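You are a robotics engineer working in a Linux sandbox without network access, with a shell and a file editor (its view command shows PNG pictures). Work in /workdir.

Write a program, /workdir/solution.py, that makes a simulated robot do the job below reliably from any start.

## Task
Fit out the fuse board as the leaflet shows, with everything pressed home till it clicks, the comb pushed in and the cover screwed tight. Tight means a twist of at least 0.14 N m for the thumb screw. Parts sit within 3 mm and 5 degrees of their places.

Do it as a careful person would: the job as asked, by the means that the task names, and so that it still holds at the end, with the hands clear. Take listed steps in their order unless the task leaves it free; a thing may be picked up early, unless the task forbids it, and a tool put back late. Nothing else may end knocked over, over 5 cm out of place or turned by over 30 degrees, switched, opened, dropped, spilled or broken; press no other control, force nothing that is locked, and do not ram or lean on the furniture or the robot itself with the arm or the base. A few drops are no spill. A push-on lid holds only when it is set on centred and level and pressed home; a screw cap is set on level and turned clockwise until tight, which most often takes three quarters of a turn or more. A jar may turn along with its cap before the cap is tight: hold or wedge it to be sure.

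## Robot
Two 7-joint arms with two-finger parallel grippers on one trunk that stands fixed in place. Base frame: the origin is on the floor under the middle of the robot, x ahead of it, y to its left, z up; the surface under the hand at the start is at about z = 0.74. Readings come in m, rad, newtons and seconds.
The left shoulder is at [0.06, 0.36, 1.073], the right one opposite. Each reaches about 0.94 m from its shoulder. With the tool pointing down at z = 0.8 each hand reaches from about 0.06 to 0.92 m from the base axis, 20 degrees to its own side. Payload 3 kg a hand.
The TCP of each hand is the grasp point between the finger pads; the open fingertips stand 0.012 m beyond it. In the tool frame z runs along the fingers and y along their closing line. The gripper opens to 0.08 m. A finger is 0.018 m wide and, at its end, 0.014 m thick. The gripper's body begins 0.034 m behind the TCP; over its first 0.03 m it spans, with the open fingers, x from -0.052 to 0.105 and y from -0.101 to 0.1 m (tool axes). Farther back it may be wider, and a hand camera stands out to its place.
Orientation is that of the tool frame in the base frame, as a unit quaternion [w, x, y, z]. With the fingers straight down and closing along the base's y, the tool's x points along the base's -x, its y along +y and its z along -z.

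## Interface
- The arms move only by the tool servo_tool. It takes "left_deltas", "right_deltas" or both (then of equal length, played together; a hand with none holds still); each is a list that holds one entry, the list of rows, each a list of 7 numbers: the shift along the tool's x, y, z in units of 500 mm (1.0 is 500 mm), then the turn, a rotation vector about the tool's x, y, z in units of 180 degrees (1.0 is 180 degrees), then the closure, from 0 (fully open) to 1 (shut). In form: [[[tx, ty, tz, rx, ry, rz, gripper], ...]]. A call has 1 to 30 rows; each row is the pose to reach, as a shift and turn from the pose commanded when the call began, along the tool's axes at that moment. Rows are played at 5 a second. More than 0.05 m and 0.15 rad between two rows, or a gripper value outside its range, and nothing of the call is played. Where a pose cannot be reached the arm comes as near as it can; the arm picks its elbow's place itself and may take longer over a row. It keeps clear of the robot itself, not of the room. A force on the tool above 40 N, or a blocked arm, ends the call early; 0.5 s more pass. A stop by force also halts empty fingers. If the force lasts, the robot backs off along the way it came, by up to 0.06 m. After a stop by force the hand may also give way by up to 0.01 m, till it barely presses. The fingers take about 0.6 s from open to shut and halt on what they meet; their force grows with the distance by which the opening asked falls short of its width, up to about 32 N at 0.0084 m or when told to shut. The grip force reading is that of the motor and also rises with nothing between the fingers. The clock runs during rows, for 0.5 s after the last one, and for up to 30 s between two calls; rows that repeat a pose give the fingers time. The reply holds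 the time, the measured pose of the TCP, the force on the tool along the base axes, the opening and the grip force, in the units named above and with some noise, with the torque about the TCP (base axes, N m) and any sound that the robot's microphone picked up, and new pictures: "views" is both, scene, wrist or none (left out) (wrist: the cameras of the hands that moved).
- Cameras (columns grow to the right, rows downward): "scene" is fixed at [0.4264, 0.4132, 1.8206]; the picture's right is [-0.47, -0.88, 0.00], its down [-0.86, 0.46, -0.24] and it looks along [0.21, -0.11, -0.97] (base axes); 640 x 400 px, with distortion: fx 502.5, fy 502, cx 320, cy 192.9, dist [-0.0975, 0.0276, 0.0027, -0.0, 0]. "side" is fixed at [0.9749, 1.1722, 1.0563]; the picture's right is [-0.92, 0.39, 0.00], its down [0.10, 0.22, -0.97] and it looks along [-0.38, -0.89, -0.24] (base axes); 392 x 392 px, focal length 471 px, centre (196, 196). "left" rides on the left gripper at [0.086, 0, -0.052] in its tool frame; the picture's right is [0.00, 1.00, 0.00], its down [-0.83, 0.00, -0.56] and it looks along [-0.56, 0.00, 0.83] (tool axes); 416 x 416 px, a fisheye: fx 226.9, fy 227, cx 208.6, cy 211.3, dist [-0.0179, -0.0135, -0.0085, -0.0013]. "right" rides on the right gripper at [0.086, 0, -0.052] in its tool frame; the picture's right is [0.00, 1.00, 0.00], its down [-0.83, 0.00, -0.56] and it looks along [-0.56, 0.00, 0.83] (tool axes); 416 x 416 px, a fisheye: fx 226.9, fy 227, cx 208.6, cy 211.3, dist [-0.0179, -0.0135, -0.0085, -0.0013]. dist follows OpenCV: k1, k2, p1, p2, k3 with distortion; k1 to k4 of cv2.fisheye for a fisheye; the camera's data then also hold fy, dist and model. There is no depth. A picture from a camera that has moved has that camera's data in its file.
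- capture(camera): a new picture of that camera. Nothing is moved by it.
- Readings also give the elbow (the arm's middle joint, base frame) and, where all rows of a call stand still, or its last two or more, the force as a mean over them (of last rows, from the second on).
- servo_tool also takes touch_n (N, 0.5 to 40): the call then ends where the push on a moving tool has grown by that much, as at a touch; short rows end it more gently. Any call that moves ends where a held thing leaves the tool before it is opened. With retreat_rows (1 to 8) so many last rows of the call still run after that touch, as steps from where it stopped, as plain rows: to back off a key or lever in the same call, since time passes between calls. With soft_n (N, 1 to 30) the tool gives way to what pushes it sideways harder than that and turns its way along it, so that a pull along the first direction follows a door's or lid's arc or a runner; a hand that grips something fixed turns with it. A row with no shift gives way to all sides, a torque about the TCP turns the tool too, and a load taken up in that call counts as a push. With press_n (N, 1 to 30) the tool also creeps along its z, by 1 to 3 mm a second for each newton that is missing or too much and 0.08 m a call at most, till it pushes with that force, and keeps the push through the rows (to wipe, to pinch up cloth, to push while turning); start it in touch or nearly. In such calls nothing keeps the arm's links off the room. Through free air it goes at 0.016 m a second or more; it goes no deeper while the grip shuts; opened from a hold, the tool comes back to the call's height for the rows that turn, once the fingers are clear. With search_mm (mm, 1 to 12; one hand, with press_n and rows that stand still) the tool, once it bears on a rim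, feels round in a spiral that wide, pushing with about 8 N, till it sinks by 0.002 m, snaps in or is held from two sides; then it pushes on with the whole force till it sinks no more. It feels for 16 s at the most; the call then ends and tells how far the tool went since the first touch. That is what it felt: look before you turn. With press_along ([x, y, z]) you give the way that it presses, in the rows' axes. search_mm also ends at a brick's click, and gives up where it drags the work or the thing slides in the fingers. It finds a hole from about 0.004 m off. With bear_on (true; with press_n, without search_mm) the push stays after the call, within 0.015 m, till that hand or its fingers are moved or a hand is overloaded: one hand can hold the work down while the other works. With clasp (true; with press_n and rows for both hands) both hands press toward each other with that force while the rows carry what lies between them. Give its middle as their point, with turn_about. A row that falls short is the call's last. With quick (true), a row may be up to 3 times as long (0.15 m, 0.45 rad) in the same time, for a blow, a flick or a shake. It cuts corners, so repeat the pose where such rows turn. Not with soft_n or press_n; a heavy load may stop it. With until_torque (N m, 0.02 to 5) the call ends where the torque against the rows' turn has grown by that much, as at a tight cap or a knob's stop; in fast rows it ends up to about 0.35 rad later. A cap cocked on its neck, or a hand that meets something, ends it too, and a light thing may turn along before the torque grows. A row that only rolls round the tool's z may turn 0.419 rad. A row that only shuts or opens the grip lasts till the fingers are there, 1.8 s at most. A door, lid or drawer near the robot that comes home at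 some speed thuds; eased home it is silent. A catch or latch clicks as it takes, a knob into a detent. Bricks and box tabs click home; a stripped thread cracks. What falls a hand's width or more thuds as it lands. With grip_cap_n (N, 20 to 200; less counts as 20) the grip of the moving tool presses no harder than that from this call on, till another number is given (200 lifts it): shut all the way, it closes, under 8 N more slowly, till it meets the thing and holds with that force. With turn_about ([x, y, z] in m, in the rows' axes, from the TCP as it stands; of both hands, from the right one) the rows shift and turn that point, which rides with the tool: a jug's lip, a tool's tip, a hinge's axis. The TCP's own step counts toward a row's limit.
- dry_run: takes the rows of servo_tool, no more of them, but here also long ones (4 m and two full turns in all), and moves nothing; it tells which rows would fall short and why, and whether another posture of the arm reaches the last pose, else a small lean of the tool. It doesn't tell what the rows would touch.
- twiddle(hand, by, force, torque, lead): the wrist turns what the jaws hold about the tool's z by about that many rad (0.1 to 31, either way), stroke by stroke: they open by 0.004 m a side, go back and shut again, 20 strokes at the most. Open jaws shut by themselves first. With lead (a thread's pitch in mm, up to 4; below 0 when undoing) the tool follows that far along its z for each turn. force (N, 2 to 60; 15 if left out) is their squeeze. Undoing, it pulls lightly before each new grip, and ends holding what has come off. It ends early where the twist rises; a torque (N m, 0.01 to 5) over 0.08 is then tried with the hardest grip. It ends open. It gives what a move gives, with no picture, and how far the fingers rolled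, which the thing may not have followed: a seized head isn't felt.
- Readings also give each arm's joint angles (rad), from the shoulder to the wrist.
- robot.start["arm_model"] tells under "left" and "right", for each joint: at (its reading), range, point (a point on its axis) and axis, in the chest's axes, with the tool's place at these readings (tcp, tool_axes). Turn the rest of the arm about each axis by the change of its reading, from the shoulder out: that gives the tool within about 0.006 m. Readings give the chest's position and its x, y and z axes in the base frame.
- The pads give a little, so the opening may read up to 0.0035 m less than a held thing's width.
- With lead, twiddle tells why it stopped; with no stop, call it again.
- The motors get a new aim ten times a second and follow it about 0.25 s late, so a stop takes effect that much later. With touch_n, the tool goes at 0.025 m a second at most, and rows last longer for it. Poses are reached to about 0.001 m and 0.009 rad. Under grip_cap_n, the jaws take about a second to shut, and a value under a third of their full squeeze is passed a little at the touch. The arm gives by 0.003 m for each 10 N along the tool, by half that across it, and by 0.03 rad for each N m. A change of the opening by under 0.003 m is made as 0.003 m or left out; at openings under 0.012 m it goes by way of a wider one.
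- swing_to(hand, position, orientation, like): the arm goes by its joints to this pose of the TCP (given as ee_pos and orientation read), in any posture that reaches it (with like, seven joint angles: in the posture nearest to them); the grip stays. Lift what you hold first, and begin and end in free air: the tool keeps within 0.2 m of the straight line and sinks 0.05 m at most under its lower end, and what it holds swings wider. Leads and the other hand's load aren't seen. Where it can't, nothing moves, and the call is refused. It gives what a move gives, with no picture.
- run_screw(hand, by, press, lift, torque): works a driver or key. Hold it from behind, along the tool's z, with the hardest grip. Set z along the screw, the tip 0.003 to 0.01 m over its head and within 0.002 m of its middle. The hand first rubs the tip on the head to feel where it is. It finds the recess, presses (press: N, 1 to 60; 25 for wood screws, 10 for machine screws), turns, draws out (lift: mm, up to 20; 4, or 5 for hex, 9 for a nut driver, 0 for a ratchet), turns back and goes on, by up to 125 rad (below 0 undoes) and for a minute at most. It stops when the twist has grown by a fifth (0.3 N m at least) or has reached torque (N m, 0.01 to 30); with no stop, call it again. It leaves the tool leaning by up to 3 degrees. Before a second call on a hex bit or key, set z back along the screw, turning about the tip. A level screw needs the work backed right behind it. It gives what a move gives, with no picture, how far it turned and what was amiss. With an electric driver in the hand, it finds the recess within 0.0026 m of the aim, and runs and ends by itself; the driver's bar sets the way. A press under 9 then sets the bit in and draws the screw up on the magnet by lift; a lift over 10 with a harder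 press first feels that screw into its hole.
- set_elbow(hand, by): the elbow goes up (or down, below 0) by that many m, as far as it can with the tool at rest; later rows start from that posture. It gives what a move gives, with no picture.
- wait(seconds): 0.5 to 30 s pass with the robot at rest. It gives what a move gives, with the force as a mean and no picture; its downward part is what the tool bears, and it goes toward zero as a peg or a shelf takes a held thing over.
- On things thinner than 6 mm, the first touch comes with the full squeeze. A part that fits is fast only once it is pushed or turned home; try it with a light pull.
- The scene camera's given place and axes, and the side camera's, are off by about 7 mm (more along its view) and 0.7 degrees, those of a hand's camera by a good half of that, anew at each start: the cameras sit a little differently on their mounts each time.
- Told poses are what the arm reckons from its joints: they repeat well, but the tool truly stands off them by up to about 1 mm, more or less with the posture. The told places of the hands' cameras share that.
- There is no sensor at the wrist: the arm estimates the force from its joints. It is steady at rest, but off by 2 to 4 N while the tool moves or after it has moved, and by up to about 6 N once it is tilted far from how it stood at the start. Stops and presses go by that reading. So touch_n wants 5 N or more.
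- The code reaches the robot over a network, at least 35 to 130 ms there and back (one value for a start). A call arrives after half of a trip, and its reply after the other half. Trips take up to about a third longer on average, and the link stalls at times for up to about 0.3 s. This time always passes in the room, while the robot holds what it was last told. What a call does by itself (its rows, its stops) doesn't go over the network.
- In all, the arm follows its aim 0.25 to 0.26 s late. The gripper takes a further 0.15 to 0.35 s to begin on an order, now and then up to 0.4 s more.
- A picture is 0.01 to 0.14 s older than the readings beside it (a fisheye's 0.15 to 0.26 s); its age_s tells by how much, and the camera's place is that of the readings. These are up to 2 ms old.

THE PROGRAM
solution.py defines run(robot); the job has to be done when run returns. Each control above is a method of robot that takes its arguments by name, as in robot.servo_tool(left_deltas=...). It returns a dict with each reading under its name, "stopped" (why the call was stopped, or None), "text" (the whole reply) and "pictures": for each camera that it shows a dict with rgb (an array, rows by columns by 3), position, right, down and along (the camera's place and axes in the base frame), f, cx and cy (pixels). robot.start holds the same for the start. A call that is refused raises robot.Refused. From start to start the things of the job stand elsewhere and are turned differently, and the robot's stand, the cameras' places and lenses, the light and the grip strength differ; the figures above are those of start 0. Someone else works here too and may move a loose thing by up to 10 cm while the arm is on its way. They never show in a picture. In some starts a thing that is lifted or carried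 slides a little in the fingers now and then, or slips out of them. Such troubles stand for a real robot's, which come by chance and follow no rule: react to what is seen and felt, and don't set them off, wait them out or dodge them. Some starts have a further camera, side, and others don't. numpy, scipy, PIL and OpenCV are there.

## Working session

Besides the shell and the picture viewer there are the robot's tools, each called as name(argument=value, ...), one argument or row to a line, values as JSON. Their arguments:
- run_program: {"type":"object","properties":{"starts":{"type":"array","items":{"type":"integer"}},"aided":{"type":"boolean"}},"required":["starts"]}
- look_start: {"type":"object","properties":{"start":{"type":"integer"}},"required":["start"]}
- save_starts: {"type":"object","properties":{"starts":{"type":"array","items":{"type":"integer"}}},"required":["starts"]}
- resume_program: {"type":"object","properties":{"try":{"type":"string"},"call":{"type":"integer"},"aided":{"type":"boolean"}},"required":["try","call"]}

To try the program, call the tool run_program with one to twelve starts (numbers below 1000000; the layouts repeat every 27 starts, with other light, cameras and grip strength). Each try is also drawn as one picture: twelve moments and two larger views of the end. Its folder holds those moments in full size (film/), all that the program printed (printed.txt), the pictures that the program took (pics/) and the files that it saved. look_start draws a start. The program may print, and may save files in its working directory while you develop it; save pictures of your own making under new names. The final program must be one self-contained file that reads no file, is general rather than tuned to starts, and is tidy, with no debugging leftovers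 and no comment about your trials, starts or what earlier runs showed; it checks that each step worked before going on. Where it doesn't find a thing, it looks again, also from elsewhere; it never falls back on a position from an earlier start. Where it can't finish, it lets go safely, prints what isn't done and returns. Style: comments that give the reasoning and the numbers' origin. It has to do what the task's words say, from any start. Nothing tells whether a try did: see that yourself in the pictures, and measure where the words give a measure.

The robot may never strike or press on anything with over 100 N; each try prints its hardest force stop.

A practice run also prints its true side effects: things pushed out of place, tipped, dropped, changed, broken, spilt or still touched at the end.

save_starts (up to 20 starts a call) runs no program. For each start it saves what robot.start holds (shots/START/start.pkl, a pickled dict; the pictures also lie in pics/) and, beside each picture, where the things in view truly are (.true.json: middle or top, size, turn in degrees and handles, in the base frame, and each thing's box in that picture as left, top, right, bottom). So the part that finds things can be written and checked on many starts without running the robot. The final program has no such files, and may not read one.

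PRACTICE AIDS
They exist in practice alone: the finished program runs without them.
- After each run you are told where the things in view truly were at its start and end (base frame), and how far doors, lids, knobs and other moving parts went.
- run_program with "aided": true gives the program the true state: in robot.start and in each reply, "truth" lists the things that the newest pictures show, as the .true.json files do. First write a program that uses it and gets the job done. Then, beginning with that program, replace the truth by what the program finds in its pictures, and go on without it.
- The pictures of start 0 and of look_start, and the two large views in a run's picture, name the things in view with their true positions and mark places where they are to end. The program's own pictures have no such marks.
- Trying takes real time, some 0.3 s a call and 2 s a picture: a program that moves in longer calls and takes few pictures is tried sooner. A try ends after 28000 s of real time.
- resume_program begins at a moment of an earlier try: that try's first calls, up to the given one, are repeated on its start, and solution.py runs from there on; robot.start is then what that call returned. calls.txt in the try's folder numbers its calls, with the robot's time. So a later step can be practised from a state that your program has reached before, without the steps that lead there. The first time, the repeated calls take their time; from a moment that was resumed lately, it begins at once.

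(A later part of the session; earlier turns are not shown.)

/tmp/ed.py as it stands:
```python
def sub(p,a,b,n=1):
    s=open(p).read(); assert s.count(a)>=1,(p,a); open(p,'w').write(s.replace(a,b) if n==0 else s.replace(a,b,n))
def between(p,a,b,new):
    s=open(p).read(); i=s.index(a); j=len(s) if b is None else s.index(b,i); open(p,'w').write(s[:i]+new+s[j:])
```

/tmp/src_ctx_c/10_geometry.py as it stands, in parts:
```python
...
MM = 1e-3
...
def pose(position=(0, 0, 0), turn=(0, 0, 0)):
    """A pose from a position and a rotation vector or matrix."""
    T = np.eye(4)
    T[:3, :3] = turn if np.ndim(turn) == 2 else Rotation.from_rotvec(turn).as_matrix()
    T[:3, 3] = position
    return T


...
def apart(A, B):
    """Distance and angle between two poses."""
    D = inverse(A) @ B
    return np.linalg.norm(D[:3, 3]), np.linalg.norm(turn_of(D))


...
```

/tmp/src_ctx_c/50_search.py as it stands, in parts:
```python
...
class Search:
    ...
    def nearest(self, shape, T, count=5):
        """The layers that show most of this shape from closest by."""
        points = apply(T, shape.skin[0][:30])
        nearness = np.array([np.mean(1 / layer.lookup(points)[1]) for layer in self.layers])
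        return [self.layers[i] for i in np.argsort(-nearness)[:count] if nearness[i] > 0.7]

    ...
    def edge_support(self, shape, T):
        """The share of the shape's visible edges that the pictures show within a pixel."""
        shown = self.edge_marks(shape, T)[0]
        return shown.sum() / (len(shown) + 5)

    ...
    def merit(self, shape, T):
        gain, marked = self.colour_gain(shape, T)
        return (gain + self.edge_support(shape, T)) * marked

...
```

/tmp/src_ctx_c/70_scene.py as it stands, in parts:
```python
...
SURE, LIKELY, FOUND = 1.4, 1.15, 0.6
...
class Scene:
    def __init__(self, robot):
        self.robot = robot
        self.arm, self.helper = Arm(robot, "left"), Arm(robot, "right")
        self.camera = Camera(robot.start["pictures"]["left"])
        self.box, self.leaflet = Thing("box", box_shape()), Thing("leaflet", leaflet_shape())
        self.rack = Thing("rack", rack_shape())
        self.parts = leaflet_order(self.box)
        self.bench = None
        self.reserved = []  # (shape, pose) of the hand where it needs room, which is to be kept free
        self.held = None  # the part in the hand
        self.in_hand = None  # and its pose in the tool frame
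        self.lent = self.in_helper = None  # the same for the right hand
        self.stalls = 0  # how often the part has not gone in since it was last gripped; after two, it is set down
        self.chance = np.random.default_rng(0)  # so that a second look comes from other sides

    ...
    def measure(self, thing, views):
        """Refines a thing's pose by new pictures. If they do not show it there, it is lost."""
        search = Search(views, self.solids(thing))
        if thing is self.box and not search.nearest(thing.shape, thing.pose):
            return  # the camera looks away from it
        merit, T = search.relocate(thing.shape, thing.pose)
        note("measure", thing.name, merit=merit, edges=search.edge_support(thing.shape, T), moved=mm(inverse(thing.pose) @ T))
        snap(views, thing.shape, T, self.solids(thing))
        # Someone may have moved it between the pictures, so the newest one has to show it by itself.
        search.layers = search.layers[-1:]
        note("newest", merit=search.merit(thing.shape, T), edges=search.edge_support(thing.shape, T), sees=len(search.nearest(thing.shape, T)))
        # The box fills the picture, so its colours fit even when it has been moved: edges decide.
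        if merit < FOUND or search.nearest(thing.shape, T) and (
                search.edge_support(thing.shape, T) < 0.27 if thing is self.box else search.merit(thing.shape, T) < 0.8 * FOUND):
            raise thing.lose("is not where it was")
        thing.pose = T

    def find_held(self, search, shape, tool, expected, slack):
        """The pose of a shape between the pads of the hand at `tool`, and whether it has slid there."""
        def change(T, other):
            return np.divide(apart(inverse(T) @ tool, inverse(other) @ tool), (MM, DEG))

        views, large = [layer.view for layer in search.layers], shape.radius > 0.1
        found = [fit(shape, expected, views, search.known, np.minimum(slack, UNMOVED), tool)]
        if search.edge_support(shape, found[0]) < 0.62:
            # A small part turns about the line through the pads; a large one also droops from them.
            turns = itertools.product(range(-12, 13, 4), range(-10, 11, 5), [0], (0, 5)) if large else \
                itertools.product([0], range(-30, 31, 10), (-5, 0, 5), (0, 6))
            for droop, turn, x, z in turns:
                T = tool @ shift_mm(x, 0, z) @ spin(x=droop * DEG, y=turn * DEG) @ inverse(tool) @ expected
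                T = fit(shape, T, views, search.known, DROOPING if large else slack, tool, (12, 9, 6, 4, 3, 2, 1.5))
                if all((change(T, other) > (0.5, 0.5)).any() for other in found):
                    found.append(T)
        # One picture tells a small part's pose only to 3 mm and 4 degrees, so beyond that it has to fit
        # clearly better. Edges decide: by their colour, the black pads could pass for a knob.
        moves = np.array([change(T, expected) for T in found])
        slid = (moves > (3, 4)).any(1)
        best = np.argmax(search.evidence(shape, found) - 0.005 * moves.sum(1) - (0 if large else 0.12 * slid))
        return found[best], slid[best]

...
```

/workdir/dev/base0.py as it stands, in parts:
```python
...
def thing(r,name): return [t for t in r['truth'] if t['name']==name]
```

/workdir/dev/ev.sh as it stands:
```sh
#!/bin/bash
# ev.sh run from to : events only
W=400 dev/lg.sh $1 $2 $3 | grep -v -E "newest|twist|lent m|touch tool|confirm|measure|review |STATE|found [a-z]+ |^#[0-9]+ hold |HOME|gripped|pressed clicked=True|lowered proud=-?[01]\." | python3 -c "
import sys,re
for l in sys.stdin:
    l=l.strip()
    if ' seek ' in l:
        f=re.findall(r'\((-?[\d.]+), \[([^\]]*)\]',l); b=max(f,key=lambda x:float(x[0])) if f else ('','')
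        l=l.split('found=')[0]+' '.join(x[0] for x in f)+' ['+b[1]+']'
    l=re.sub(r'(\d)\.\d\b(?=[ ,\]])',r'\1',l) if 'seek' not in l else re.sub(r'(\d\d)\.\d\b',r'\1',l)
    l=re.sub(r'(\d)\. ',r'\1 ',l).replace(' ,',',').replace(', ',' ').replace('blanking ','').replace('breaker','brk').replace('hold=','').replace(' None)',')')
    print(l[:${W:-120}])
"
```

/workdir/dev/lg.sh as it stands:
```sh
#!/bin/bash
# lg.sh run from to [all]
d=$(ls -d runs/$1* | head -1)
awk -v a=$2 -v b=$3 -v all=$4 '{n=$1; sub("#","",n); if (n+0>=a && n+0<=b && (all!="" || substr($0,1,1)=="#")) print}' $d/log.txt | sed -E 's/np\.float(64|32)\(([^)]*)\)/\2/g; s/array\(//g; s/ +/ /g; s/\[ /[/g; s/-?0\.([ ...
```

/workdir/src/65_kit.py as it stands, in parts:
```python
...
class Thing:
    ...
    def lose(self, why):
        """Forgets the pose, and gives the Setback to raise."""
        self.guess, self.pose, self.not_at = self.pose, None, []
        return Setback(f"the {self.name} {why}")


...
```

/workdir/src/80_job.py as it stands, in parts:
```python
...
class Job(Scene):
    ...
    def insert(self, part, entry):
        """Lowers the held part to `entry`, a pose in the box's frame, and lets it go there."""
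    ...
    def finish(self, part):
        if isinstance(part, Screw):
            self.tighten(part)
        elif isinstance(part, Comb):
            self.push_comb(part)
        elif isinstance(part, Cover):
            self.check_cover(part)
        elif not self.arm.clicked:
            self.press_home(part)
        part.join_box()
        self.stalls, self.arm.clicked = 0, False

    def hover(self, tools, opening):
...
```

```bash
cd /workdir && cat src/75_plan.py
```

```text
# --------------------------------------------------------------------------------------
# Choosing grips.
# --------------------------------------------------------------------------------------

LEANS = np.array([0, -10, 10, -20, 20, -32, 32, -45, 45, -58, 58]) * DEG
ROLLS = 0, -10, 10, -20, 20  # degrees
PLAYS = (7 * MM, 0), (4 * MM, 0.3), (2.5 * MM, 0.8)  # between an open finger and its part, with the cost
TIGHT = 1 * MM  # the hand is placed to within that
BACK = shift(z=-0.14)  # from this far back, a hand can roll without touching the other one
# Costs are in one currency: 1 is about as bad as leaning the tool by 25 degrees.
REGRIP = 4  # for setting a part down on its way, to take it another way round
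BLOCKER = 5  # for first taking another part out of the way
HANDOVER = 8  # for lending a part to the right hand, to take it back another way round

# `grasp` is the tool in the part's frame, once the fingers have rolled the part by `roll`.
# `target` is the pose that it can then be brought to.
Hold = collections.namedtuple("Hold", "cost grasp width opening roll target blocker", defaults=[None] * 6)


def lean_cost(axes):
    """For a tool with these axes: upright is best, and the fingers have to close sideways."""
    lean = np.arccos(np.clip(-axes[..., 2, 2], -1, 1))
    return np.where((lean < 60 * DEG) & (abs(axes[..., 2, 1]) < 0.6), (lean / (30 * DEG)) ** 2 + 0.5 * lean, np.inf)


def reach_cost(scene, tool):
    """For the arm's posture at this pose and on the way down to it."""
    postures = [scene.arm.posture(T) for T in (tool, scene.above(tool))]
    if any(joints is None for joints in postures):
        return np.inf
    # The forearm and the wrist, about 65 mm in radius, have to stay clear of the things too.
    elbow, wrist = scene.arm.forward(postures[0])[1][3:5]
    links = np.linspace(elbow, wrist, 8)
    near = scene.solids() if links[:, 2].min() < scene.cruise() + 0.065 else [(scene.leaflet.shape, scene.leaflet.pose)]
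    if min(links[:, 2].min() - BENCH, *(s.distances(apply(inverse(T), links)).min() for s, T in near)) < 0.065:
        return np.inf
    return 4 * max(0, 0.8 - min(joints[3] for joints in postures))


class Room:
    """The room for the hand among some things. The loose ones, but for one, could be taken away.

    The hand has to stay `tight` from them, less the depth by which it may graze them from above.
    """

    def __init__(self, things, but=None, tight=TIGHT, graze=0):
        self.least = tight - graze
        self.loose = [t for t in things if t.loose and t is not but]
        self.levels = [(Relief([(t.shape, t.pose) for t in some], gap), cost) for some, gap, cost in (
            ([t for t in things if t is not but], 3.5 * MM, 1), (things, tight, BLOCKER),
            ([t for t in things if t not in self.loose], tight, np.inf))]

    def costs(self, opening, axes, places):
        hand = hand_shape(round(opening / MM))
        costs = np.zeros(len(places))
        for relief, cost in self.levels:
            open_ = np.flatnonzero(costs > 0) if cost > BLOCKER else np.arange(len(places))
            costs[open_[relief.headroom(hand, axes, places[open_]) < self.least]] = cost
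        return costs

    def cost(self, opening, tool):
        return self.costs(opening, tool[:3, :3], tool[None, :3, 3])[0]

    def blocker(self, opening, tool):
        """The loose thing that is most in the way of the hand at this pose, if any."""
        if self.cost(opening, tool) < BLOCKER:
            return None
        hand = hand_shape(round(opening / MM))
        return min(self.loose, key=lambda t: Relief([(t.shape, t.pose)], TIGHT).headroom(
            hand, tool[:3, :3], tool[None, :3, 3])[0])


def approaches(part, T, rolls=(0,)):
    """For a part at this pose, per direction of the tool: its axes, the part's width, places with
    their costs, and the roll. Central and upright grips cost least, and one that has failed more.

    Closing fingers can roll a thin part by a few degrees, so the hand need not be square to it.
    """
    up = T[2, :3]
    for faces, side, lean in itertools.product(part.faces, SIDES, LEANS):
        axes, middle = faces.axes(-up, side, lean), shift(*faces.points.mean(0))
        lever = np.linalg.norm(np.cross(faces.points - part.shape.middle, up), axis=1)
        costs = faces.cost + faces.costs(axes, part.shape) + (lever - lever.min()) / (15 * MM)
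        usable = np.isfinite(costs)
        for angle in rolls if faces.width < 25 * MM else (0,):
            roll = middle @ spin(*angle * DEG * unit(np.cross(faces.closing, up))) @ inverse(middle)
            tool = T @ roll @ pose(part.shape.middle, axes)
            cost = abs(angle) / 6 + lean_cost(tool[:3, :3])
            if usable.any() and np.isfinite(cost):
                yield axes, faces.width, faces.points[usable], costs[usable] + cost + 2 * part.failures(tool), roll


def seats(part):
    """(cost, pose) of each way in which the part may be let go at its place."""
    return [(cost, part.place() @ entry @ twin) for cost, entry in part.entries for twin in part.twins]


def on_spot(shape, spot, turn):
    """The pose of a shape that is turned this way and touches the bench, with its middle over the spot."""
    T = pose(spot, turn[:3, :3]) @ shift(*-shape.middle)
    return shift(z=BENCH - apply(T, shape.corners)[:, 2].min()) @ T


def stopovers(scene, part, rests):
    """(cost, pose) of the part on the bare bench, in each of several (cost, turn) and on two spots:
    well clear of all things, far from the edge, easy to reach, and near where it is."""
    bench, shape, size = scene.bench, part.shape, (scene.bench.SIZE,) * 2
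    free = Relief(scene.solids(part) + scene.reserved, bench.STEP).at(bench.points) == 0
    # The leaflet hides what is behind it.
    free &= apply(inverse(scene.leaflet.pose), bench.points)[:, 1] < 0
    maps = np.float32(np.dstack([ndimage.distance_transform_edt(free.reshape(size)) * bench.STEP, bench.room.reshape(size)]))
    reach = np.linalg.norm(bench.points[:, :2] - scene.arm.points[0, :2], axis=1)
    effort = 0.7 * np.maximum(abs(reach - 0.58) - 0.14, 0) + 0.06 * np.linalg.norm(bench.points - part.middle(), axis=1)
    targets = []
    for (cost, rest), yaw in itertools.product(rests, range(0, 360, 90)):
        turn = spin(z=heading(bench.frame) + yaw * DEG) @ rest
        cells = np.rint(apply(turn, shape.skin[0] - shape.middle)[:, :2] / bench.STEP).astype(int)
        half = abs(cells).max()
        footprint = np.zeros((2 * half + 1,) * 2, np.uint8)
        footprint[tuple((cells + half).T)] = 1
        clear, room = cv2.erode(maps, footprint).reshape(-1, 2).T
        # The hand's body reaches 0.1 m to the sides.
        worth = np.where(np.minimum(clear, room) > 0, clear.clip(0, 0.1) + 2 * room.clip(0, 0.07) - effort, -np.inf)
        for extra in (0, 0.5):
            if worth.max() > -np.inf:
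                spot = bench.points[worth.argmax()]
                targets.append((REGRIP + part.stopovers + cost + extra, on_spot(shape, spot, turn)))
                worth[np.linalg.norm(bench.points - spot, axis=1) < 0.08] = -np.inf
    return targets


def anywhere(scene, part):
    """The stopovers of a part that only has to be out of the way: it may lie on any side."""
    return stopovers(scene, part, part.rests + [(3, lie) for lie in part.lies[1:]])


def plan(scene, part, targets, graze=0):
    """The best Hold to bring a part to one of several (cost, pose). If there is none, its cost is endless."""
    if not part.keyed:
        # A round part can be gripped at any turn: one pair of its faces is set level and square to the arm.
        axis, reach = part.pose[:3, 2], part.pose[:3, 3] - scene.arm.points[0]
        across = unit(np.cross(axis, reach if abs(axis[2]) > 0.95 else UP))
        part.pose = pose(part.pose[:3, 3], np.c_[across, np.cross(axis, across), axis])
    ways = list(approaches(part, part.pose, ROLLS))
    here, there = Room(scene.known(), part, graze=graze), Room(scene.known(part), graze=graze)

    @functools.cache
    def pick(i):
        """Per place of a direction: its cost with the room around it, and the best opening."""
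        axes, width, points, costs, roll = ways[i]
        T = part.pose @ roll
        if reach_cost(scene, T @ pose(points[costs.argmin()], axes)) == np.inf:
            return costs + np.inf, None
        where = T[:3, :3] @ axes, apply(T, points)
        openings = np.minimum([width + 2 * play for play, _ in PLAYS], 0.08)
        room = np.array([here.costs(opening, *where) + extra for opening, (_, extra) in zip(openings, PLAYS)])
        # On their way to the faces, the fingers may not meet anything either.
        return costs + np.maximum(room.min(0), there.costs(width + 4 * MM, *where)), openings[room.argmin(0)]

    best = Hold(np.inf)
    extras, turns = np.array([extra for extra, _ in targets]), np.array([T[:3, :3] for _, T in targets])
    bounds = np.array([costs.min() + extras + lean_cost(turns.reshape(-1, 3, 3) @ axes) for axes, _, _, costs, _ in ways])
    for i, k in zip(*np.unravel_index(bounds.argsort(None), (len(ways), len(targets)))):
        least = bounds[i, k]
        if least >= best.cost - 0.2:
            break
        (axes, width, points, plain, roll), (costs, openings), T = ways[i], pick(i), targets[k][1]
        costs = costs + least - plain.min()
        hopeful = np.flatnonzero(costs < best.cost)
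        if len(hopeful):
            costs = costs[hopeful] + there.costs(width + 2 * LET_GO, T[:3, :3] @ axes, apply(T, points[hopeful]))
            j = hopeful[costs.argmin()]
            grasp = pose(points[j], axes)
            if costs.min() < best.cost:
                cost = costs.min() + reach_cost(scene, part.pose @ roll @ grasp) + reach_cost(scene, T @ grasp)
                if cost < best.cost:
                    best = Hold(cost, grasp, width, openings[j], roll, T)
    if best.grasp is None:
        return best
    tool = part.pose @ best.roll @ best.grasp
    return best._replace(blocker=here.blocker(best.opening, tool) or there.blocker(best.width + 4 * MM, tool)
                         or there.blocker(best.width + 2 * LET_GO, best.target @ best.grasp))


def gaps(opening, axes, places, shape, T):
    """How far a hand with these axes stays from a shape at T, at each of the places."""
    hand, there = hand_shape(round(opening / MM)), inverse(T)
    mine = apply(there, places[:, None] + hand.points[::3] @ axes.T)
    its = (apply(T, shape.points[::3]) - places[:, None]) @ axes
    return np.minimum(*(s.distances(points.reshape(-1, 3)).min(0).reshape(len(places), -1).min(1)
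                        for s, points in ((shape, mine), (hand, its))))


def beside(part, ways, *others):
    """The cheapest Hold, of ways like those of `approaches`, that leaves room for the other hand
    in each of these Holds. Both hands come from above, so they point 75 to 145 degrees apart."""
    best = Hold(np.inf)
    for axes, width, points, costs in sorted(ways, key=lambda way: way[3].min()):
        if all(np.cos(146 * DEG) < axes[:, 2] @ other.grasp[:3, 2] < np.cos(74 * DEG) for other in others):
            opening = min(width + 2 * PLAYS[0][0], 0.08)
            hands = [(hand_shape(round(other.opening / MM)), other.grasp, 3 * TIGHT) for other in others]
            for shape, T, least in hands + [(part.shape, np.eye(4), 0)]:
                points, costs = points[costs < best.cost], costs[costs < best.cost]
                if len(costs):
                    gap = gaps(opening, axes, points, shape, T) - least
                    costs = np.where(gap > 0, costs + np.maximum(0, 3 * MM - gap) / (3 * MM), np.inf)
            if len(costs) and costs.min() < best.cost:
                best = Hold(costs.min(), pose(points[costs.argmin()], axes), width, opening)
    return best


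def final_ways(scene, part):
    """Like `approaches`, for the grips with which the part can be put in its place."""
    room, ways = Room(scene.known(part)), []
    for extra, T in seats(part):
        for axes, width, points, costs, _ in approaches(part, T):
            crowding = room.costs(width + 2 * LET_GO, T[:3, :3] @ axes, apply(T, points))
            if crowding.min() < BLOCKER:
                points, costs = points[crowding < BLOCKER], (costs + crowding)[crowding < BLOCKER]
                ways.append((axes, width, points, costs + extra + reach_cost(scene, T @ pose(points[costs.argmin()], axes))))
    return sorted(ways, key=lambda way: way[3].min())


def plan_loan(scene, part, first):
    """The right hand's best Hold on a part that the left hand has in one Hold and needs in another."""
    ways = []
    for faces, side, turn in itertools.product(part.faces, SIDES, np.arange(0, 360, 22.5)):
        axes = faces.axes(np.roll(faces.closing, 1), side, turn * DEG)
        lever = np.linalg.norm(faces.points - part.shape.middle, axis=1)
        ways.append((axes, faces.width, faces.points, faces.costs(axes, part.shape) + lever / (50 * MM)))
    best, least = Hold(np.inf), beside(part, ways, first).cost
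    for axes, width, points, costs in final_ways(scene, part):
        if least + costs.min() < best.cost - 0.5:
            last = Hold(costs.min(), pose(points[costs.argmin()], axes), width, min(width + 2 * PLAYS[0][0], 0.08))
            loan = beside(part, ways, first, last)
            if loan.cost + last.cost < best.cost:
                best = loan._replace(cost=loan.cost + last.cost)
    return best


def meeting(scene, left, right):
    """A pose of a part over the bench at which hands with these grasps lean toward each other."""
    points, leaflet = scene.bench.points + (scene.cruise() + 0.1 - BENCH) * UP, scene.leaflet
    # Both arms are at ease half a metre ahead. If it should fall, it has to land on the bench.
    spot = points[np.argmax(scene.bench.margin(points).clip(-1, 0.15) - 0.5 * np.linalg.norm(points[:, :2] - (0.5, 0), axis=1)
                            + leaflet.shape.distances(apply(inverse(leaflet.pose), points))[0].clip(0, 0.22))]
    down, across = unit(left[:3, 2] + right[:3, 2]), unit(right[:3, 2] - left[:3, 2])
    level = pose(turn=[np.cross(down, across), across, -down]) @ shift(*-(left[:3, 3] + right[:3, 3]) / 2)
    relief = Relief(scene.solids(), 5 * MM)
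    for tilt, yaw in itertools.product((0, 15, -15, 30, -30), (0, -25, 25)):
        T = shift(*spot) @ spin(z=yaw * DEG) @ spin(y=tilt * DEG) @ level
        if all(arm.posture(tool) is not None and relief.headroom(hand_shape(80), tool[:3, :3], tool[None, :3, 3])[0] > 5 * MM
               for arm, grasp in ((scene.arm, left), (scene.helper, right)) for tool in (T @ grasp, T @ grasp @ BACK)):
            return T
    raise NoWay("the hands cannot meet")


def grip_room(scene, part, steps):
    """For the part after each of the steps: the hand's headroom in the roomiest grip, up to 4 mm."""
    relief = Relief([(t.shape, t.pose) for t in scene.known() if not t.loose], TIGHT)
    best = np.full(len(steps), -np.inf)
    for axes, width, points, costs, roll in approaches(part, part.pose, ROLLS):
        T = part.pose @ roll
        places = apply(T, points)
        places = places[np.argsort(costs - places[:, 2] / MM)[:3]]
        if scene.arm.posture(pose(places[0], T[:3, :3] @ axes)) is not None:
            hand, cramped = hand_shape(round(width / MM) + 8), np.flatnonzero(best < 4 * MM)
            room = relief.headroom(hand, T[:3, :3] @ axes, (steps[cramped, None] + places).reshape(-1, 3))
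            best[cramped] = np.maximum(best[cramped], room.reshape(-1, len(places)).max(1))
    return np.minimum(best, 4 * MM)


def plan_drag(scene, part):
    """For a part that cannot be gripped: a pose of the shut fingers on its top, a step toward a place
    where the hand has more room, and the headroom there."""
    shape, T, hand = part.shape, part.pose, hand_shape(0)
    others, own = Relief(scene.solids(part), 0.25 * MM), Relief([(shape, T)], 0.25 * MM)
    # It may slide along what it touches, but it cannot climb.
    ways = COMPASS @ spin(z=heading(scene.box.pose))[:3, :3].T
    paths = np.arange(0, 33)[:, None] * 5 * MM * ways[:, None]
    headroom = others.headroom(shape, T[:3, :3], T[:3, 3] + paths.reshape(-1, 3)).reshape(len(ways), -1)
    free = np.minimum.accumulate(headroom, 1) > min(headroom[0, 0], 0) - 1.5 * MM
    free &= scene.bench.margin(part.middle() + paths) > min(shape.radius, scene.bench.margin(part.middle()))
    steps = paths[free & np.isin(np.arange(33), (2, 4, 7, 11, 16, 23, 32))]
    rooms = grip_room(scene, part, steps)
    top = apply(T, shape.skin[0])
    top = top[top[:, 2] - BENCH > own.at(top) - 2.5 * MM][:80]
    # A little chance is mixed in, so that a drag that did nothing is not just repeated.
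    worth = rooms - 0.02 * abs(np.linalg.norm(steps, axis=1) - 35 * MM) + scene.chance.uniform(0, MM, len(steps))
    others = Relief(scene.solids(part), TIGHT)
    for k in np.argsort(-worth)[:20]:
        for lean, yaw in itertools.product(LEANS[:9], range(0, 360, 30)):
            axes = (spin(z=heading(scene.box.pose) + yaw * DEG) @ DOWN @ spin(y=lean))[:3, :3]
            places = top - own.headroom(hand, axes, top)[:, None] * UP
            for share in np.linspace(0, 1, 7):
                places = places[others.headroom(hand, axes, places + share * steps[k]) > 2 * MM]
            if len(places):
                tool = pose(min(places, key=lambda p: np.linalg.norm((p - part.middle())[:2])), axes)
                if reach_cost(scene, tool) + reach_cost(scene, shift(*steps[k]) @ tool) < np.inf:
                    return tool, steps[k], rooms[k]
    return None, None, -np.inf
```

```bash
cd /workdir && python3 - <<'E'
import sys; sys.path.insert(0,'/tmp')
from ed import *
S='src/70_scene.py'; J='src/80_job.py'
between(S,'''        # The box fills the picture, so its colours fit''','''    def find_held''','''        sees = search.nearest(thing.shape, T)
        if thing is not self.box:
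            if merit < FOUND or sees and search.merit(thing.shape, T) < 0.8 * FOUND:
                raise thing.lose("is not where it was")
        # The box fills the picture, so its colours fit even when it has been moved: edges decide.
        elif merit < FOUND or sees and search.edge_support(thing.shape, T) < 0.27:
            # Very close views can mislead. If a look from all sides has since found it unmoved, that counts.
            if apart(T, self.doubted)[0] > 4 * MM:
                self.doubted = T
                raise thing.lose("is not where it was")
        thing.pose = T

''')
sub(S,'''        self.chance = np''','''        self.doubted = pose()  # where pictures last seemed not to show the box, since a part went home
        self.chance = np''')
sub(J,'''        self.stalls, self.arm.clicked = 0, False
''','''        self.stalls, self.arm.clicked, self.doubted = 0, False, pose()
''')
E
for r in 030_start28 030_start31 030_start34; do python dev/mk.py dev/m6.py $r 13; done; sed -i 's/^GROUP=.*/GROUP=range(12,20); COUNT=7; CUT=True; SALT=0/' dev/m6.py; python dev/mk.py dev/m6.py
```

```text
runs/030_start28 state at 293 ['292 528.8 s servo_tool', '293 529.0 s capture', '294 533.9 s servo_tool']
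runs/030_start31 state at 333 ['332 622.8 s servo_tool', '333 622.8 s capture', '334 627.5 s servo_tool']
runs/030_start34 state at 289 ['288 510.2 s servo_tool', '289 510.3 s capture', '290 515.5 s servo_tool']
```

run_program(
  starts=[1,3,6,7,9,12,14],
)

```text
start 1: the program ran to its end; ended at 1835 s after 818 calls; force stops 0; side effects: none; picture: runs/036_start1/film.png
truly, at the start (base frame, m): fuse board box middle [0.697, 0.218, 0.771], turned -133.0 degrees; comb busbar middle [0.549, 0.28, 0.748], turned -129.0 degrees; cable entry plate middle [0.507, 0.377, 0.753], turned -141.0 degrees; cable entry plate middle [0.575, 0.388, 0.753], turned -141.0 degrees; fuse board cover middle [0.921, 0.432, 0.763], turned -137.0 degrees; red main switch middle [0.562, -0.013, 0.778], turned -157.0 degrees; blue residual current switch middle [0.615, 0.045, 0.778], turned -134.0 degrees; yellow twenty-five amp breaker middle [0.408, 0.072, 0.778], turned -144.0 degrees; blue twenty amp breaker middle [0.53, 0.162, 0.778], turned -134.0 degrees; grey sixteen amp breaker middle [0.386, -0.01, 0.778], turned -153.0 degrees; grey sixteen amp breaker middle [0.458, 0.161, 0.778], turned -119.0 degrees; red ten amp breaker middle [0.444, 0.094, 0.778], turned -135.0 degrees; green six amp breaker middle [0.484, -0.036, 0.778], turned -138.0 degrees; blue neutral bar middle [0.468, 0.287, 0.752], turned -140.0 degrees; green earth bar middle [0.321, 0.1, 0.752], turned -160.0 degrees; blanking plug middle [0.66, 0.397, 0.748], turned -160.0 degrees
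truly, at the end (base frame, m): fuse board box middle [0.678, 0.231, 0.771], turned -133.0 degrees; comb busbar middle [0.643, 0.253, 0.774], turned -133.0 degrees; cable entry plate middle [0.712, 0.13, 0.761], turned -133.0 degrees; cable entry plate middle [0.78, 0.203, 0.761], turned -133.0 degrees; fuse board cover middle [0.678, 0.231, 0.797], turned -133.0 degrees; red main switch middle [0.739, 0.296, 0.785], turned -133.0 degrees; blue residual current switch middle [0.715, 0.27, 0.785], turned -133.0 degrees; yellow twenty-five amp breaker middle [0.696, 0.25, 0.785], turned -133.0 degrees; blue twenty amp breaker middle [0.684, 0.237, 0.785], turned -133.0 degrees; grey sixteen amp breaker middle [0.672, 0.224, 0.785], turned -133.0 degrees; grey sixteen amp breaker middle [0.66, 0.211, 0.785], turned -133.0 degrees; red ten amp breaker middle [0.648, 0.198, 0.785], turned -133.0 degrees; green six amp breaker middle [0.635, 0.185, 0.785], turned -133.0 degrees; blue neutral bar middle [0.762, 0.224, 0.756], turned -133.0 degrees; green earth bar middle [0.691, 0.148, 0.756], turned 47.0 degrees; blanking plug middle [0.611, 0.16, 0.808], turned 47.0 degrees
#818 !! END ['thumb screw 3'] real 1862 setbacks 10

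start 3: the program ran to its end; ended at 1796 s after 648 calls; force stops 1, the hardest at 40 N; side effects: none; picture: runs/036_start3/film.png
truly, at the start (base frame, m): fuse board box middle [0.728, 0.247, 0.771], turned -135.0 degrees; comb busbar middle [0.56, 0.296, 0.748], turned -150.0 degrees; cable entry plate middle [0.559, 0.411, 0.753], turned -158.0 degrees; cable entry plate middle [0.638, 0.414, 0.753], turned -143.0 degrees; fuse board cover middle [0.928, 0.475, 0.763], turned -134.0 degrees; red main switch middle [0.568, 0.044, 0.778], turned -157.0 degrees; blue residual current switch middle [0.612, 0.101, 0.778], turned -143.0 degrees; yellow twenty-five amp breaker middle [0.401, 0.086, 0.778], turned -140.0 degrees; blue twenty amp breaker middle [0.503, 0.195, 0.778], turned -158.0 degrees; grey sixteen amp breaker middle [0.442, -0.054, 0.778], turned -127.0 degrees; grey sixteen amp breaker middle [0.488, 0.125, 0.778], turned -128.0 degrees; red ten amp breaker middle [0.431, 0.118, 0.778], turned -132.0 degrees; green six amp breaker middle [0.476, 0.003, 0.778], turned -166.0 degrees; blue neutral bar middle [0.434, 0.235, 0.752], turned -153.0 degrees; green earth bar middle [0.319, 0.151, 0.752], turned -113.0 degrees; blanking plug middle [0.667, 0.502, 0.748], turned -128.0 degrees
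truly, at the end (base frame, m): fuse board box middle [0.694, 0.268, 0.771], turned -135.0 degrees; comb busbar middle [0.469, 0.109, 0.748], turned 3.0 degrees; cable entry plate middle [0.795, 0.237, 0.761], turned 45.0 degrees; cable entry plate middle [0.724, 0.166, 0.761], turned 45.0 degrees; fuse board cover middle [0.928, 0.475, 0.763], turned -134.0 degrees; red main switch middle [0.757, 0.331, 0.785], turned -135.0 degrees; blue residual current switch middle [0.732, 0.306, 0.785], turned -135.0 degrees; yellow twenty-five amp breaker middle [0.713, 0.287, 0.785], turned -135.0 degrees; blue twenty amp breaker middle [0.7, 0.274, 0.785], turned -135.0 degrees; grey sixteen amp breaker middle [0.675, 0.249, 0.785], turned -135.0 degrees; grey sixteen amp breaker middle [0.687, 0.262, 0.785], turned -135.0 degrees; red ten amp breaker middle [0.662, 0.237, 0.785], turned -135.0 degrees; green six amp breaker middle [0.649, 0.224, 0.785], turned -135.0 degrees; blue neutral bar middle [0.777, 0.258, 0.756], turned 45.0 degrees; green earth bar middle [0.703, 0.184, 0.756], turned -135.0 degrees; blanking plug middle [0.667, 0.502, 0.748], turned -128.0 degrees
#648 !! END ['comb'] real 1931 setbacks 11

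start 6: the program ran to its end; ended at 1353 s after 660 calls; force stops 0; side effects: none; picture: runs/036_start6/film.png
truly, at the start (base frame, m): fuse board box middle [0.702, 0.26, 0.771], turned -140.0 degrees; comb busbar middle [0.532, 0.333, 0.748], turned -130.0 degrees; cable entry plate middle [0.628, 0.495, 0.753], turned -122.0 degrees; cable entry plate middle [0.648, 0.437, 0.753], turned -109.0 degrees; fuse board cover middle [0.902, 0.488, 0.763], turned -135.0 degrees; red main switch middle [0.541, 0.025, 0.778], turned -113.0 degrees; blue residual current switch middle [0.597, 0.074, 0.778], turned -124.0 degrees; yellow twenty-five amp breaker middle [0.402, 0.085, 0.778], turned -133.0 degrees; blue twenty amp breaker middle [0.517, 0.193, 0.778], turned -120.0 degrees; grey sixteen amp breaker middle [0.362, -0.006, 0.778], turned -104.0 degrees; grey sixteen amp breaker middle [0.482, 0.14, 0.778], turned -135.0 degrees; red ten amp breaker middle [0.442, 0.12, 0.778], turned -139.0 degrees; green six amp breaker middle [0.53, -0.052, 0.778], turned -130.0 degrees; blue neutral bar middle [0.43, 0.306, 0.752], turned -134.0 degrees; green earth bar middle [0.291, 0.149, 0.752], turned -115.0 degrees; blanking plug middle [0.689, 0.477, 0.748], turned -135.0 degrees
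truly, at the end (base frame, m): fuse board box middle [0.681, 0.278, 0.771], turned -140.0 degrees; comb busbar middle [0.649, 0.304, 0.774], turned -140.0 degrees; cable entry plate middle [0.78, 0.239, 0.761], turned -140.0 degrees; cable entry plate middle [0.704, 0.174, 0.761], turned -140.0 degrees; fuse board cover middle [0.681, 0.279, 0.797], turned -140.0 degrees; red main switch middle [0.749, 0.336, 0.785], turned -140.0 degrees; blue residual current switch middle [0.722, 0.313, 0.785], turned -140.0 degrees; yellow twenty-five amp breaker middle [0.702, 0.296, 0.785], turned -140.0 degrees; blue twenty amp breaker middle [0.688, 0.284, 0.785], turned -140.0 degrees; grey sixteen amp breaker middle [0.661, 0.261, 0.785], turned -140.0 degrees; grey sixteen amp breaker middle [0.674, 0.272, 0.785], turned -140.0 degrees; red ten amp breaker middle [0.647, 0.249, 0.785], turned -140.0 degrees; green six amp breaker middle [0.634, 0.238, 0.785], turned -140.0 degrees; blue neutral bar middle [0.764, 0.262, 0.756], turned 41.0 degrees; green earth bar middle [0.684, 0.194, 0.756], turned 40.0 degrees; blanking plug middle [0.62, 0.227, 0.808], turned 40.0 degrees
#660 !! END cut OK real 1443 setbacks 10

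start 7: the program ran to its end; ended at 1143 s after 566 calls; force stops 0; side effects: none; picture: runs/036_start7/film.png
truly, at the start (base frame, m): fuse board box middle [0.695, 0.261, 0.771], turned -138.0 degrees; comb busbar middle [0.531, 0.303, 0.748], turned -139.0 degrees; cable entry plate middle [0.626, 0.44, 0.753], turned -147.0 degrees; cable entry plate middle [0.651, 0.403, 0.753], turned -135.0 degrees; fuse board cover middle [0.931, 0.49, 0.763], turned -133.0 degrees; red main switch middle [0.586, -0.042, 0.778], turned -121.0 degrees; blue residual current switch middle [0.594, 0.081, 0.778], turned -140.0 degrees; yellow twenty-five amp breaker middle [0.513, 0.032, 0.778], turned -109.0 degrees; blue twenty amp breaker middle [0.499, 0.187, 0.778], turned -131.0 degrees; grey sixteen amp breaker middle [0.391, 0.089, 0.778], turned -134.0 degrees; grey sixteen amp breaker middle [0.474, 0.159, 0.778], turned -135.0 degrees; red ten amp breaker middle [0.437, 0.122, 0.778], turned -139.0 degrees; green six amp breaker middle [0.503, -0.064, 0.778], turned -134.0 degrees; blue neutral bar middle [0.467, 0.312, 0.752], turned -145.0 degrees; green earth bar middle [0.334, 0.032, 0.752], turned -136.0 degrees; blanking plug middle [0.671, 0.49, 0.748], turned -127.0 degrees
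truly, at the end (base frame, m): fuse board box middle [0.696, 0.263, 0.771], turned -139.0 degrees; comb busbar middle [0.663, 0.288, 0.774], turned -139.0 degrees; cable entry plate middle [0.719, 0.16, 0.761], turned -139.0 degrees; cable entry plate middle [0.795, 0.225, 0.761], turned -139.0 degrees; fuse board cover middle [0.696, 0.264, 0.797], turned -139.0 degrees; red main switch middle [0.763, 0.322, 0.785], turned -139.0 degrees; blue residual current switch middle [0.736, 0.298, 0.785], turned -139.0 degrees; yellow twenty-five amp breaker middle [0.716, 0.281, 0.785], turned -139.0 degrees; blue twenty amp breaker middle [0.703, 0.269, 0.785], turned -139.0 degrees; grey sixteen amp breaker middle [0.689, 0.258, 0.785], turned -139.0 degrees; grey sixteen amp breaker middle [0.676, 0.246, 0.785], turned -139.0 degrees; red ten amp breaker middle [0.662, 0.234, 0.785], turned -139.0 degrees; green six amp breaker middle [0.649, 0.223, 0.785], turned -139.0 degrees; blue neutral bar middle [0.778, 0.247, 0.756], turned -139.0 degrees; green earth bar middle [0.7, 0.179, 0.756], turned -139.0 degrees; blanking plug middle [0.635, 0.212, 0.808], turned 41.0 degrees
#566 !! END [] real 1260 setbacks 7

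start 9: the program ran to its end; ended at 1753 s after 674 calls; force stops 0; side effects: none; picture: runs/036_start9/film.png
truly, at the start (base frame, m): fuse board box middle [0.72, 0.237, 0.771], turned -138.0 degrees; comb busbar middle [0.554, 0.331, 0.748], turned -124.0 degrees; cable entry plate middle [0.539, 0.392, 0.753], turned -136.0 degrees; cable entry plate middle [0.7, 0.409, 0.753], turned -139.0 degrees; fuse board cover middle [0.907, 0.455, 0.763], turned -135.0 degrees; red main switch middle [0.558, -0.021, 0.778], turned -148.0 degrees; blue residual current switch middle [0.6, 0.052, 0.778], turned -140.0 degrees; yellow twenty-five amp breaker middle [0.41, 0.074, 0.778], turned -143.0 degrees; blue twenty amp breaker middle [0.532, 0.181, 0.778], turned -136.0 degrees; grey sixteen amp breaker middle [0.333, 0.037, 0.778], turned -118.0 degrees; grey sixteen amp breaker middle [0.481, 0.138, 0.778], turned -132.0 degrees; red ten amp breaker middle [0.495, 0.059, 0.778], turned -138.0 degrees; green six amp breaker middle [0.517, -0.068, 0.778], turned -134.0 degrees; blue neutral bar middle [0.426, 0.312, 0.752], turned -139.0 degrees; green earth bar middle [0.356, 0.17, 0.752], turned -150.0 degrees; blanking plug middle [0.675, 0.463, 0.748], turned -116.0 degrees
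truly, at the end (base frame, m): fuse board box middle [0.716, 0.253, 0.771], turned -138.0 degrees; comb busbar middle [0.667, 0.299, 0.765], turned -133.0 degrees; cable entry plate middle [0.816, 0.216, 0.761], turned -138.0 degrees; cable entry plate middle [0.741, 0.149, 0.761], turned 42.0 degrees; fuse board cover middle [0.907, 0.455, 0.763], turned -135.0 degrees; red main switch middle [0.782, 0.312, 0.785], turned -138.0 degrees; blue residual current switch middle [0.756, 0.288, 0.785], turned -138.0 degrees; yellow twenty-five amp breaker middle [0.736, 0.27, 0.785], turned -138.0 degrees; blue twenty amp breaker middle [0.723, 0.259, 0.785], turned -138.0 degrees; grey sixteen amp breaker middle [0.696, 0.235, 0.785], turned -138.0 degrees; grey sixteen amp breaker middle [0.71, 0.247, 0.785], turned -138.0 degrees; red ten amp breaker middle [0.683, 0.223, 0.785], turned -138.0 degrees; green six amp breaker middle [0.67, 0.211, 0.785], turned -138.0 degrees; blue neutral bar middle [0.799, 0.238, 0.756], turned -138.0 degrees; green earth bar middle [0.721, 0.169, 0.756], turned 42.0 degrees; blanking plug middle [0.675, 0.463, 0.748], turned -116.0 degrees
#674 !! END ['comb'] real 1818 setbacks 11

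start 12: the program ran to its end; ended at 1185 s after 580 calls; force stops 1, the hardest at 40 N; side effects: none; picture: runs/036_start12/film.png
truly, at the start (base frame, m): fuse board box middle [0.698, 0.256, 0.771], turned -138.0 degrees; comb busbar middle [0.553, 0.304, 0.748], turned -137.0 degrees; cable entry plate middle [0.63, 0.496, 0.753], turned -133.0 degrees; cable entry plate middle [0.634, 0.42, 0.753], turned -120.0 degrees; fuse board cover middle [0.93, 0.479, 0.763], turned -129.0 degrees; red main switch middle [0.518, 0.003, 0.778], turned -143.0 degrees; blue residual current switch middle [0.58, 0.072, 0.778], turned -131.0 degrees; yellow twenty-five amp breaker middle [0.426, 0.069, 0.778], turned -122.0 degrees; blue twenty amp breaker middle [0.509, 0.175, 0.778], turned -141.0 degrees; grey sixteen amp breaker middle [0.363, -0.012, 0.778], turned -113.0 degrees; grey sixteen amp breaker middle [0.468, 0.155, 0.778], turned -143.0 degrees; red ten amp breaker middle [0.448, 0.109, 0.778], turned -135.0 degrees; green six amp breaker middle [0.461, -0.054, 0.778], turned -142.0 degrees; blue neutral bar middle [0.453, 0.282, 0.752], turned -141.0 degrees; green earth bar middle [0.327, 0.195, 0.752], turned -151.0 degrees; blanking plug middle [0.675, 0.47, 0.748], turned -141.0 degrees
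truly, at the end (base frame, m): fuse board box middle [0.687, 0.272, 0.771], turned -138.0 degrees; comb busbar middle [0.653, 0.295, 0.774], turned -138.0 degrees; cable entry plate middle [0.787, 0.236, 0.761], turned -138.0 degrees; cable entry plate middle [0.713, 0.169, 0.761], turned -138.0 degrees; fuse board cover middle [0.687, 0.272, 0.797], turned -138.0 degrees; red main switch middle [0.753, 0.331, 0.785], turned -138.0 degrees; blue residual current switch middle [0.727, 0.308, 0.785], turned -138.0 degrees; yellow twenty-five amp breaker middle [0.707, 0.29, 0.785], turned -138.0 degrees; blue twenty amp breaker middle [0.694, 0.278, 0.785], turned -138.0 degrees; grey sixteen amp breaker middle [0.667, 0.254, 0.785], turned -138.0 degrees; grey sixteen amp breaker middle [0.68, 0.266, 0.785], turned -138.0 degrees; red ten amp breaker middle [0.654, 0.242, 0.785], turned -138.0 degrees; green six amp breaker middle [0.641, 0.23, 0.785], turned -138.0 degrees; blue neutral bar middle [0.77, 0.257, 0.756], turned 42.0 degrees; green earth bar middle [0.692, 0.188, 0.756], turned -138.0 degrees; blanking plug middle [0.614, 0.207, 0.808], turned 42.0 degrees
#580 !! END [] real 1320 setbacks 8

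start 14: the program ran to its end; ended at 2190 s after 736 calls; force stops 0; side effects: none; picture: runs/036_start14/film.png
truly, at the start (base frame, m): fuse board box middle [0.698, 0.252, 0.771], turned -137.0 degrees; comb busbar middle [0.532, 0.328, 0.748], turned -130.0 degrees; cable entry plate middle [0.605, 0.415, 0.753], turned -112.0 degrees; cable entry plate middle [0.609, 0.348, 0.753], turned -141.0 degrees; fuse board cover middle [0.916, 0.482, 0.763], turned -127.0 degrees; red main switch middle [0.514, 0.012, 0.778], turned -122.0 degrees; blue residual current switch middle [0.579, 0.085, 0.778], turned -133.0 degrees; yellow twenty-five amp breaker middle [0.401, 0.071, 0.778], turned -131.0 degrees; blue twenty amp breaker middle [0.499, 0.196, 0.778], turned -114.0 degrees; grey sixteen amp breaker middle [0.438, -0.045, 0.778], turned -140.0 degrees; grey sixteen amp breaker middle [0.473, 0.146, 0.778], turned -125.0 degrees; red ten amp breaker middle [0.433, 0.108, 0.778], turned -126.0 degrees; green six amp breaker middle [0.508, -0.056, 0.778], turned -136.0 degrees; blue neutral bar middle [0.432, 0.239, 0.752], turned -125.0 degrees; green earth bar middle [0.317, 0.09, 0.752], turned -140.0 degrees; blanking plug middle [0.678, 0.442, 0.748], turned -168.0 degrees
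truly, at the end (base frame, m): fuse board box middle [0.688, 0.264, 0.771], turned -138.0 degrees; comb busbar middle [0.655, 0.288, 0.774], turned -138.0 degrees; cable entry plate middle [0.714, 0.161, 0.761], turned -138.0 degrees; cable entry plate middle [0.788, 0.228, 0.761], turned -138.0 degrees; fuse board cover middle [0.688, 0.264, 0.797], turned -138.0 degrees; red main switch middle [0.755, 0.324, 0.785], turned -138.0 degrees; blue residual current switch middle [0.728, 0.3, 0.785], turned -138.0 degrees; yellow twenty-five amp breaker middle [0.708, 0.282, 0.785], turned -138.0 degrees; blue twenty amp breaker middle [0.695, 0.27, 0.785], turned -138.0 degrees; grey sixteen amp breaker middle [0.682, 0.258, 0.785], turned -138.0 degrees; grey sixteen amp breaker middle [0.669, 0.246, 0.785], turned -138.0 degrees; red ten amp breaker middle [0.655, 0.234, 0.785], turned -138.0 degrees; green six amp breaker middle [0.642, 0.222, 0.785], turned -138.0 degrees; blue neutral bar middle [0.771, 0.25, 0.756], turned -138.0 degrees; green earth bar middle [0.694, 0.18, 0.756], turned -138.0 degrees; blanking plug middle [0.615, 0.199, 0.808], turned 42.0 degrees
#736 !! END ['thumb screw 4'] real 3162 setbacks 26
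```

```bash
cd /workdir; n=$(grep -m1 "STATE 12" runs/036_start3/log.txt | sed -E 's/#([0-9]+).*/\1/'); W=140 dev/ev.sh 036_start3 $n 700 | awk '!s[substr($0,index($0," "))]++' | head -60
```

```text
#400 plan comb (3 [0 -6 24 179 0 15]) 22 0)
#408 DROP comb carry box=[9 -61 103.]
#409 !! dropped
#417 seek comb 1.25 [645 306 763 -42 102 -100]
#417 plan comb None
#417 drag comb tool=[652 303 786 69 166 0 ] step=[-14 14 0 ] room=-8.78
#426 seek comb 1.26 [646 305 763 -42 102 -99]
#426 drag comb tool=[652 302 786 69 166 0 ] step=[-14 14 0 ] room=-8.52
#435 seek comb 1.19 [647 305 762 -41 97 -103]
#435 drag comb tool=[653 302 785 69 166 0 ] step=[-14 14 0 ] room=-11.25
#445 seek comb 1.35 [633 320 764 -43 103 -98]
#445 drag comb tool=[638 311 787 69 166 0 ] step=[-7 7 0 ] room=-6.04
#455 seek comb 1.37 [640 313 763 -85 -35 35]
#455 drag comb tool=[634 315 785 69 166 0 ] step=[-9 -3 0 ] room=-5.94
#465 seek comb 0.89 [630 312 759 -79 -33 35]
#465 drag comb tool=[628 310 783 69 166 0 ] step=[3 9 0 ] room=4.0
#475 seek comb 0.86 [635 317 760 -82 -34 35]
#475 drag comb tool=[639 320 783 69 166 0 ] step=[-9 -3 0 ] room=4.0
#486 seek comb 0.83 [622 330 766 43 17 42]
#486 drag comb tool=[627 321 790 166 68 0 ] step=[-24 -24 0 ] room=-13.22
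#498 seek comb 0.89 [614 292 767 -122 -49 23]
#498 drag comb tool=[611 295 786 69 166 0 ] step=[24 24 0 ] room=-12.35
#508 seek comb 0.96 [611 308 753 -38 60 -127]
#508 drag comb tool=[596 291 790 166 68 0 ] step=[14 -14 0 ] room=3.64
#520 seek comb 1.01 [617 300 755 -44 58 -125]
#520 drag comb tool=[585 272 799 166 68 0 ] step=[14 -14 0 ] room=4.0
#532 seek comb 1.06 [632 291 757 -83 -33 58]
#532 plan comb (23 [-65 -3 8 15 119 119]) 30 20)
#534 !! comb is not where it was
#542 seek comb 1.05 [618 298 757 -63 90 -96]
#542 plan comb (21 [65 -13 8 11 -121 -121]) 24 10)
#550 loan (5 [37 1 8 -41 -100 100]) 30)
#559 take back (4 [0 -6 -8 15 0 179]) 22)
#578 !! comb did not come between the fingers
#596 !! comb could not be taken back and has been set down
#606 seek comb 1.42 [476 28 756 -70 165 0.0]
#606 plan comb (3 [0 -6 -8 0 -10 0 ]) 22 0)
#618 !! comb has slid in the fingers
#625 lowered proud=2 entry=[0 -25 17 0 179 15] at=[-0 -2 19 -0 -178 -15]
#629 !! comb is not in its place
#636 seek comb 1.3 [642 302 765 -0.5 0.7 -135]
#636 plan comb (7 [0 -6 24 0 170 0 ]) 16 10)
#647 !! part has slipped out of the fingers
#648 !! Traceback (most recent call last): | File "solution.py" line 2676 in run | setup(job); job.work(); job.stand_clear() | ~~~~~~~~~~~~~
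#648 !! END ['comb'] real 1931 setbacks 11
```

```bash
cd /workdir && n=$(grep -m1 "STATE 12" runs/036_start9/log.txt | sed -E 's/#([0-9]+).*/\1/'); W=140 dev/ev.sh 036_start9 $n 700 | awk '!s[substr($0,index($0," "))]++' | head -60
```

```text
#462 plan comb (3 [0 -6 24 179 0 -15]) 22 0)
#470 DROP comb carry box=[8 -61 102.]
#471 !! dropped
#479 seek comb 1.34 [652 308 764 -45 101 -96]
#479 plan comb None
#479 drag comb tool=[659 305 786 73 164 0 ] step=[3 -9 0 ] room=-18.51
#489 seek comb 1.38 [668 287 764 -86 -38 37]
#489 drag comb tool=[661 290 787 73 164 0 ] step=[-3 9 0 ] room=-5.23
#499 seek comb 1.4 [666 296 764 -84 -37 38]
#499 drag comb tool=[661 304 787 73 164 0 ] step=[6 -7 0 ] room=-17.57
#509 seek comb 1.36 [672 288 764 -84 -36 37]
#509 drag comb tool=[668 296 787 73 164 0 ] step=[-9 4 0 ] room=-7.82
#519 seek comb 1.39 [665 291 764 -86 -37 37]
#519 drag comb tool=[659 294 787 73 164 0 ] step=[6 -7 0 ] room=-17.33
#530 seek comb 1.36 [671 285 764 -83 -36 38]
#530 drag comb tool=[667 293 787 73 164 0 ] step=[-6 7 0 ] room=-8.15
#541 seek comb 1.37 [653 302 764 -44 97 -100]
#541 drag comb tool=[658 294 787 73 164 0 ] step=[9 -4 0 ] room=-18.41
#551 seek comb 1.37 [663 299 765 -45 101 -97]
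#551 drag comb tool=[668 291 788 73 164 0 ] step=[-6 7 0 ] room=-6.82
#562 seek comb 1.36 [667 295 763 -81 -35 38]
#562 drag comb tool=[663 303 787 73 164 0 ] step=[3 -9 0 ] room=-20.52
#573 seek comb 1.37 [671 286 763 -80 -35 38]
#573 drag comb tool=[667 293 787 73 164 0 ] step=[-6 7 0 ] room=-7.0
#584 seek comb 1.35 [664 293 765 -82 -35 38]
#584 drag comb tool=[657 300 789 168 64 0 ] step=[9 -4 0 ] room=-17.61
#596 seek comb 1.37 [665 293 764 -83 -36 38]
#596 drag comb tool=[661 300 787 73 164 0 ] step=[6 -7 0 ] room=-18.96
#606 seek comb 1.37 [660 296 763 -43 97 -100]
#606 drag comb tool=[665 288 786 73 164 0 ] step=[-6 7 0 ] room=-9.51
#616 seek comb 1.41 [654 303 764 -43 97 -100]
#616 drag comb tool=[659 295 788 73 164 0 ] step=[9 -4 0 ] room=-17.06
#626 seek comb 1.33 [663 298 765 -45 102 -97]
#626 drag comb tool=[670 295 787 73 164 0 ] step=[-6 7 0 ] room=-8.19
#637 seek comb 1.36 [658 305 764 -43 98 -100]
#637 drag comb tool=[662 297 787 73 164 0 ] step=[-10 0 0 ] room=-5.52
#647 seek comb 1.36 [648 305 764 -43 97 -100]
#647 drag comb tool=[653 298 787 73 164 0 ] step=[10 -0 0 ] room=-10.16
#658 seek comb 1.34 [659 304 764 -43 98 -100]
#658 drag comb tool=[664 297 787 73 164 0 ] step=[-9 4 0 ] room=-4.76
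#669 seek comb 1.32 [650 308 764 -43 99 -99]
#669 drag comb tool=[655 300 786 73 164 0 ] step=[9 -4 0 ] room=-11.91
#674 !! END ['comb'] real 1818 setbacks 11
```

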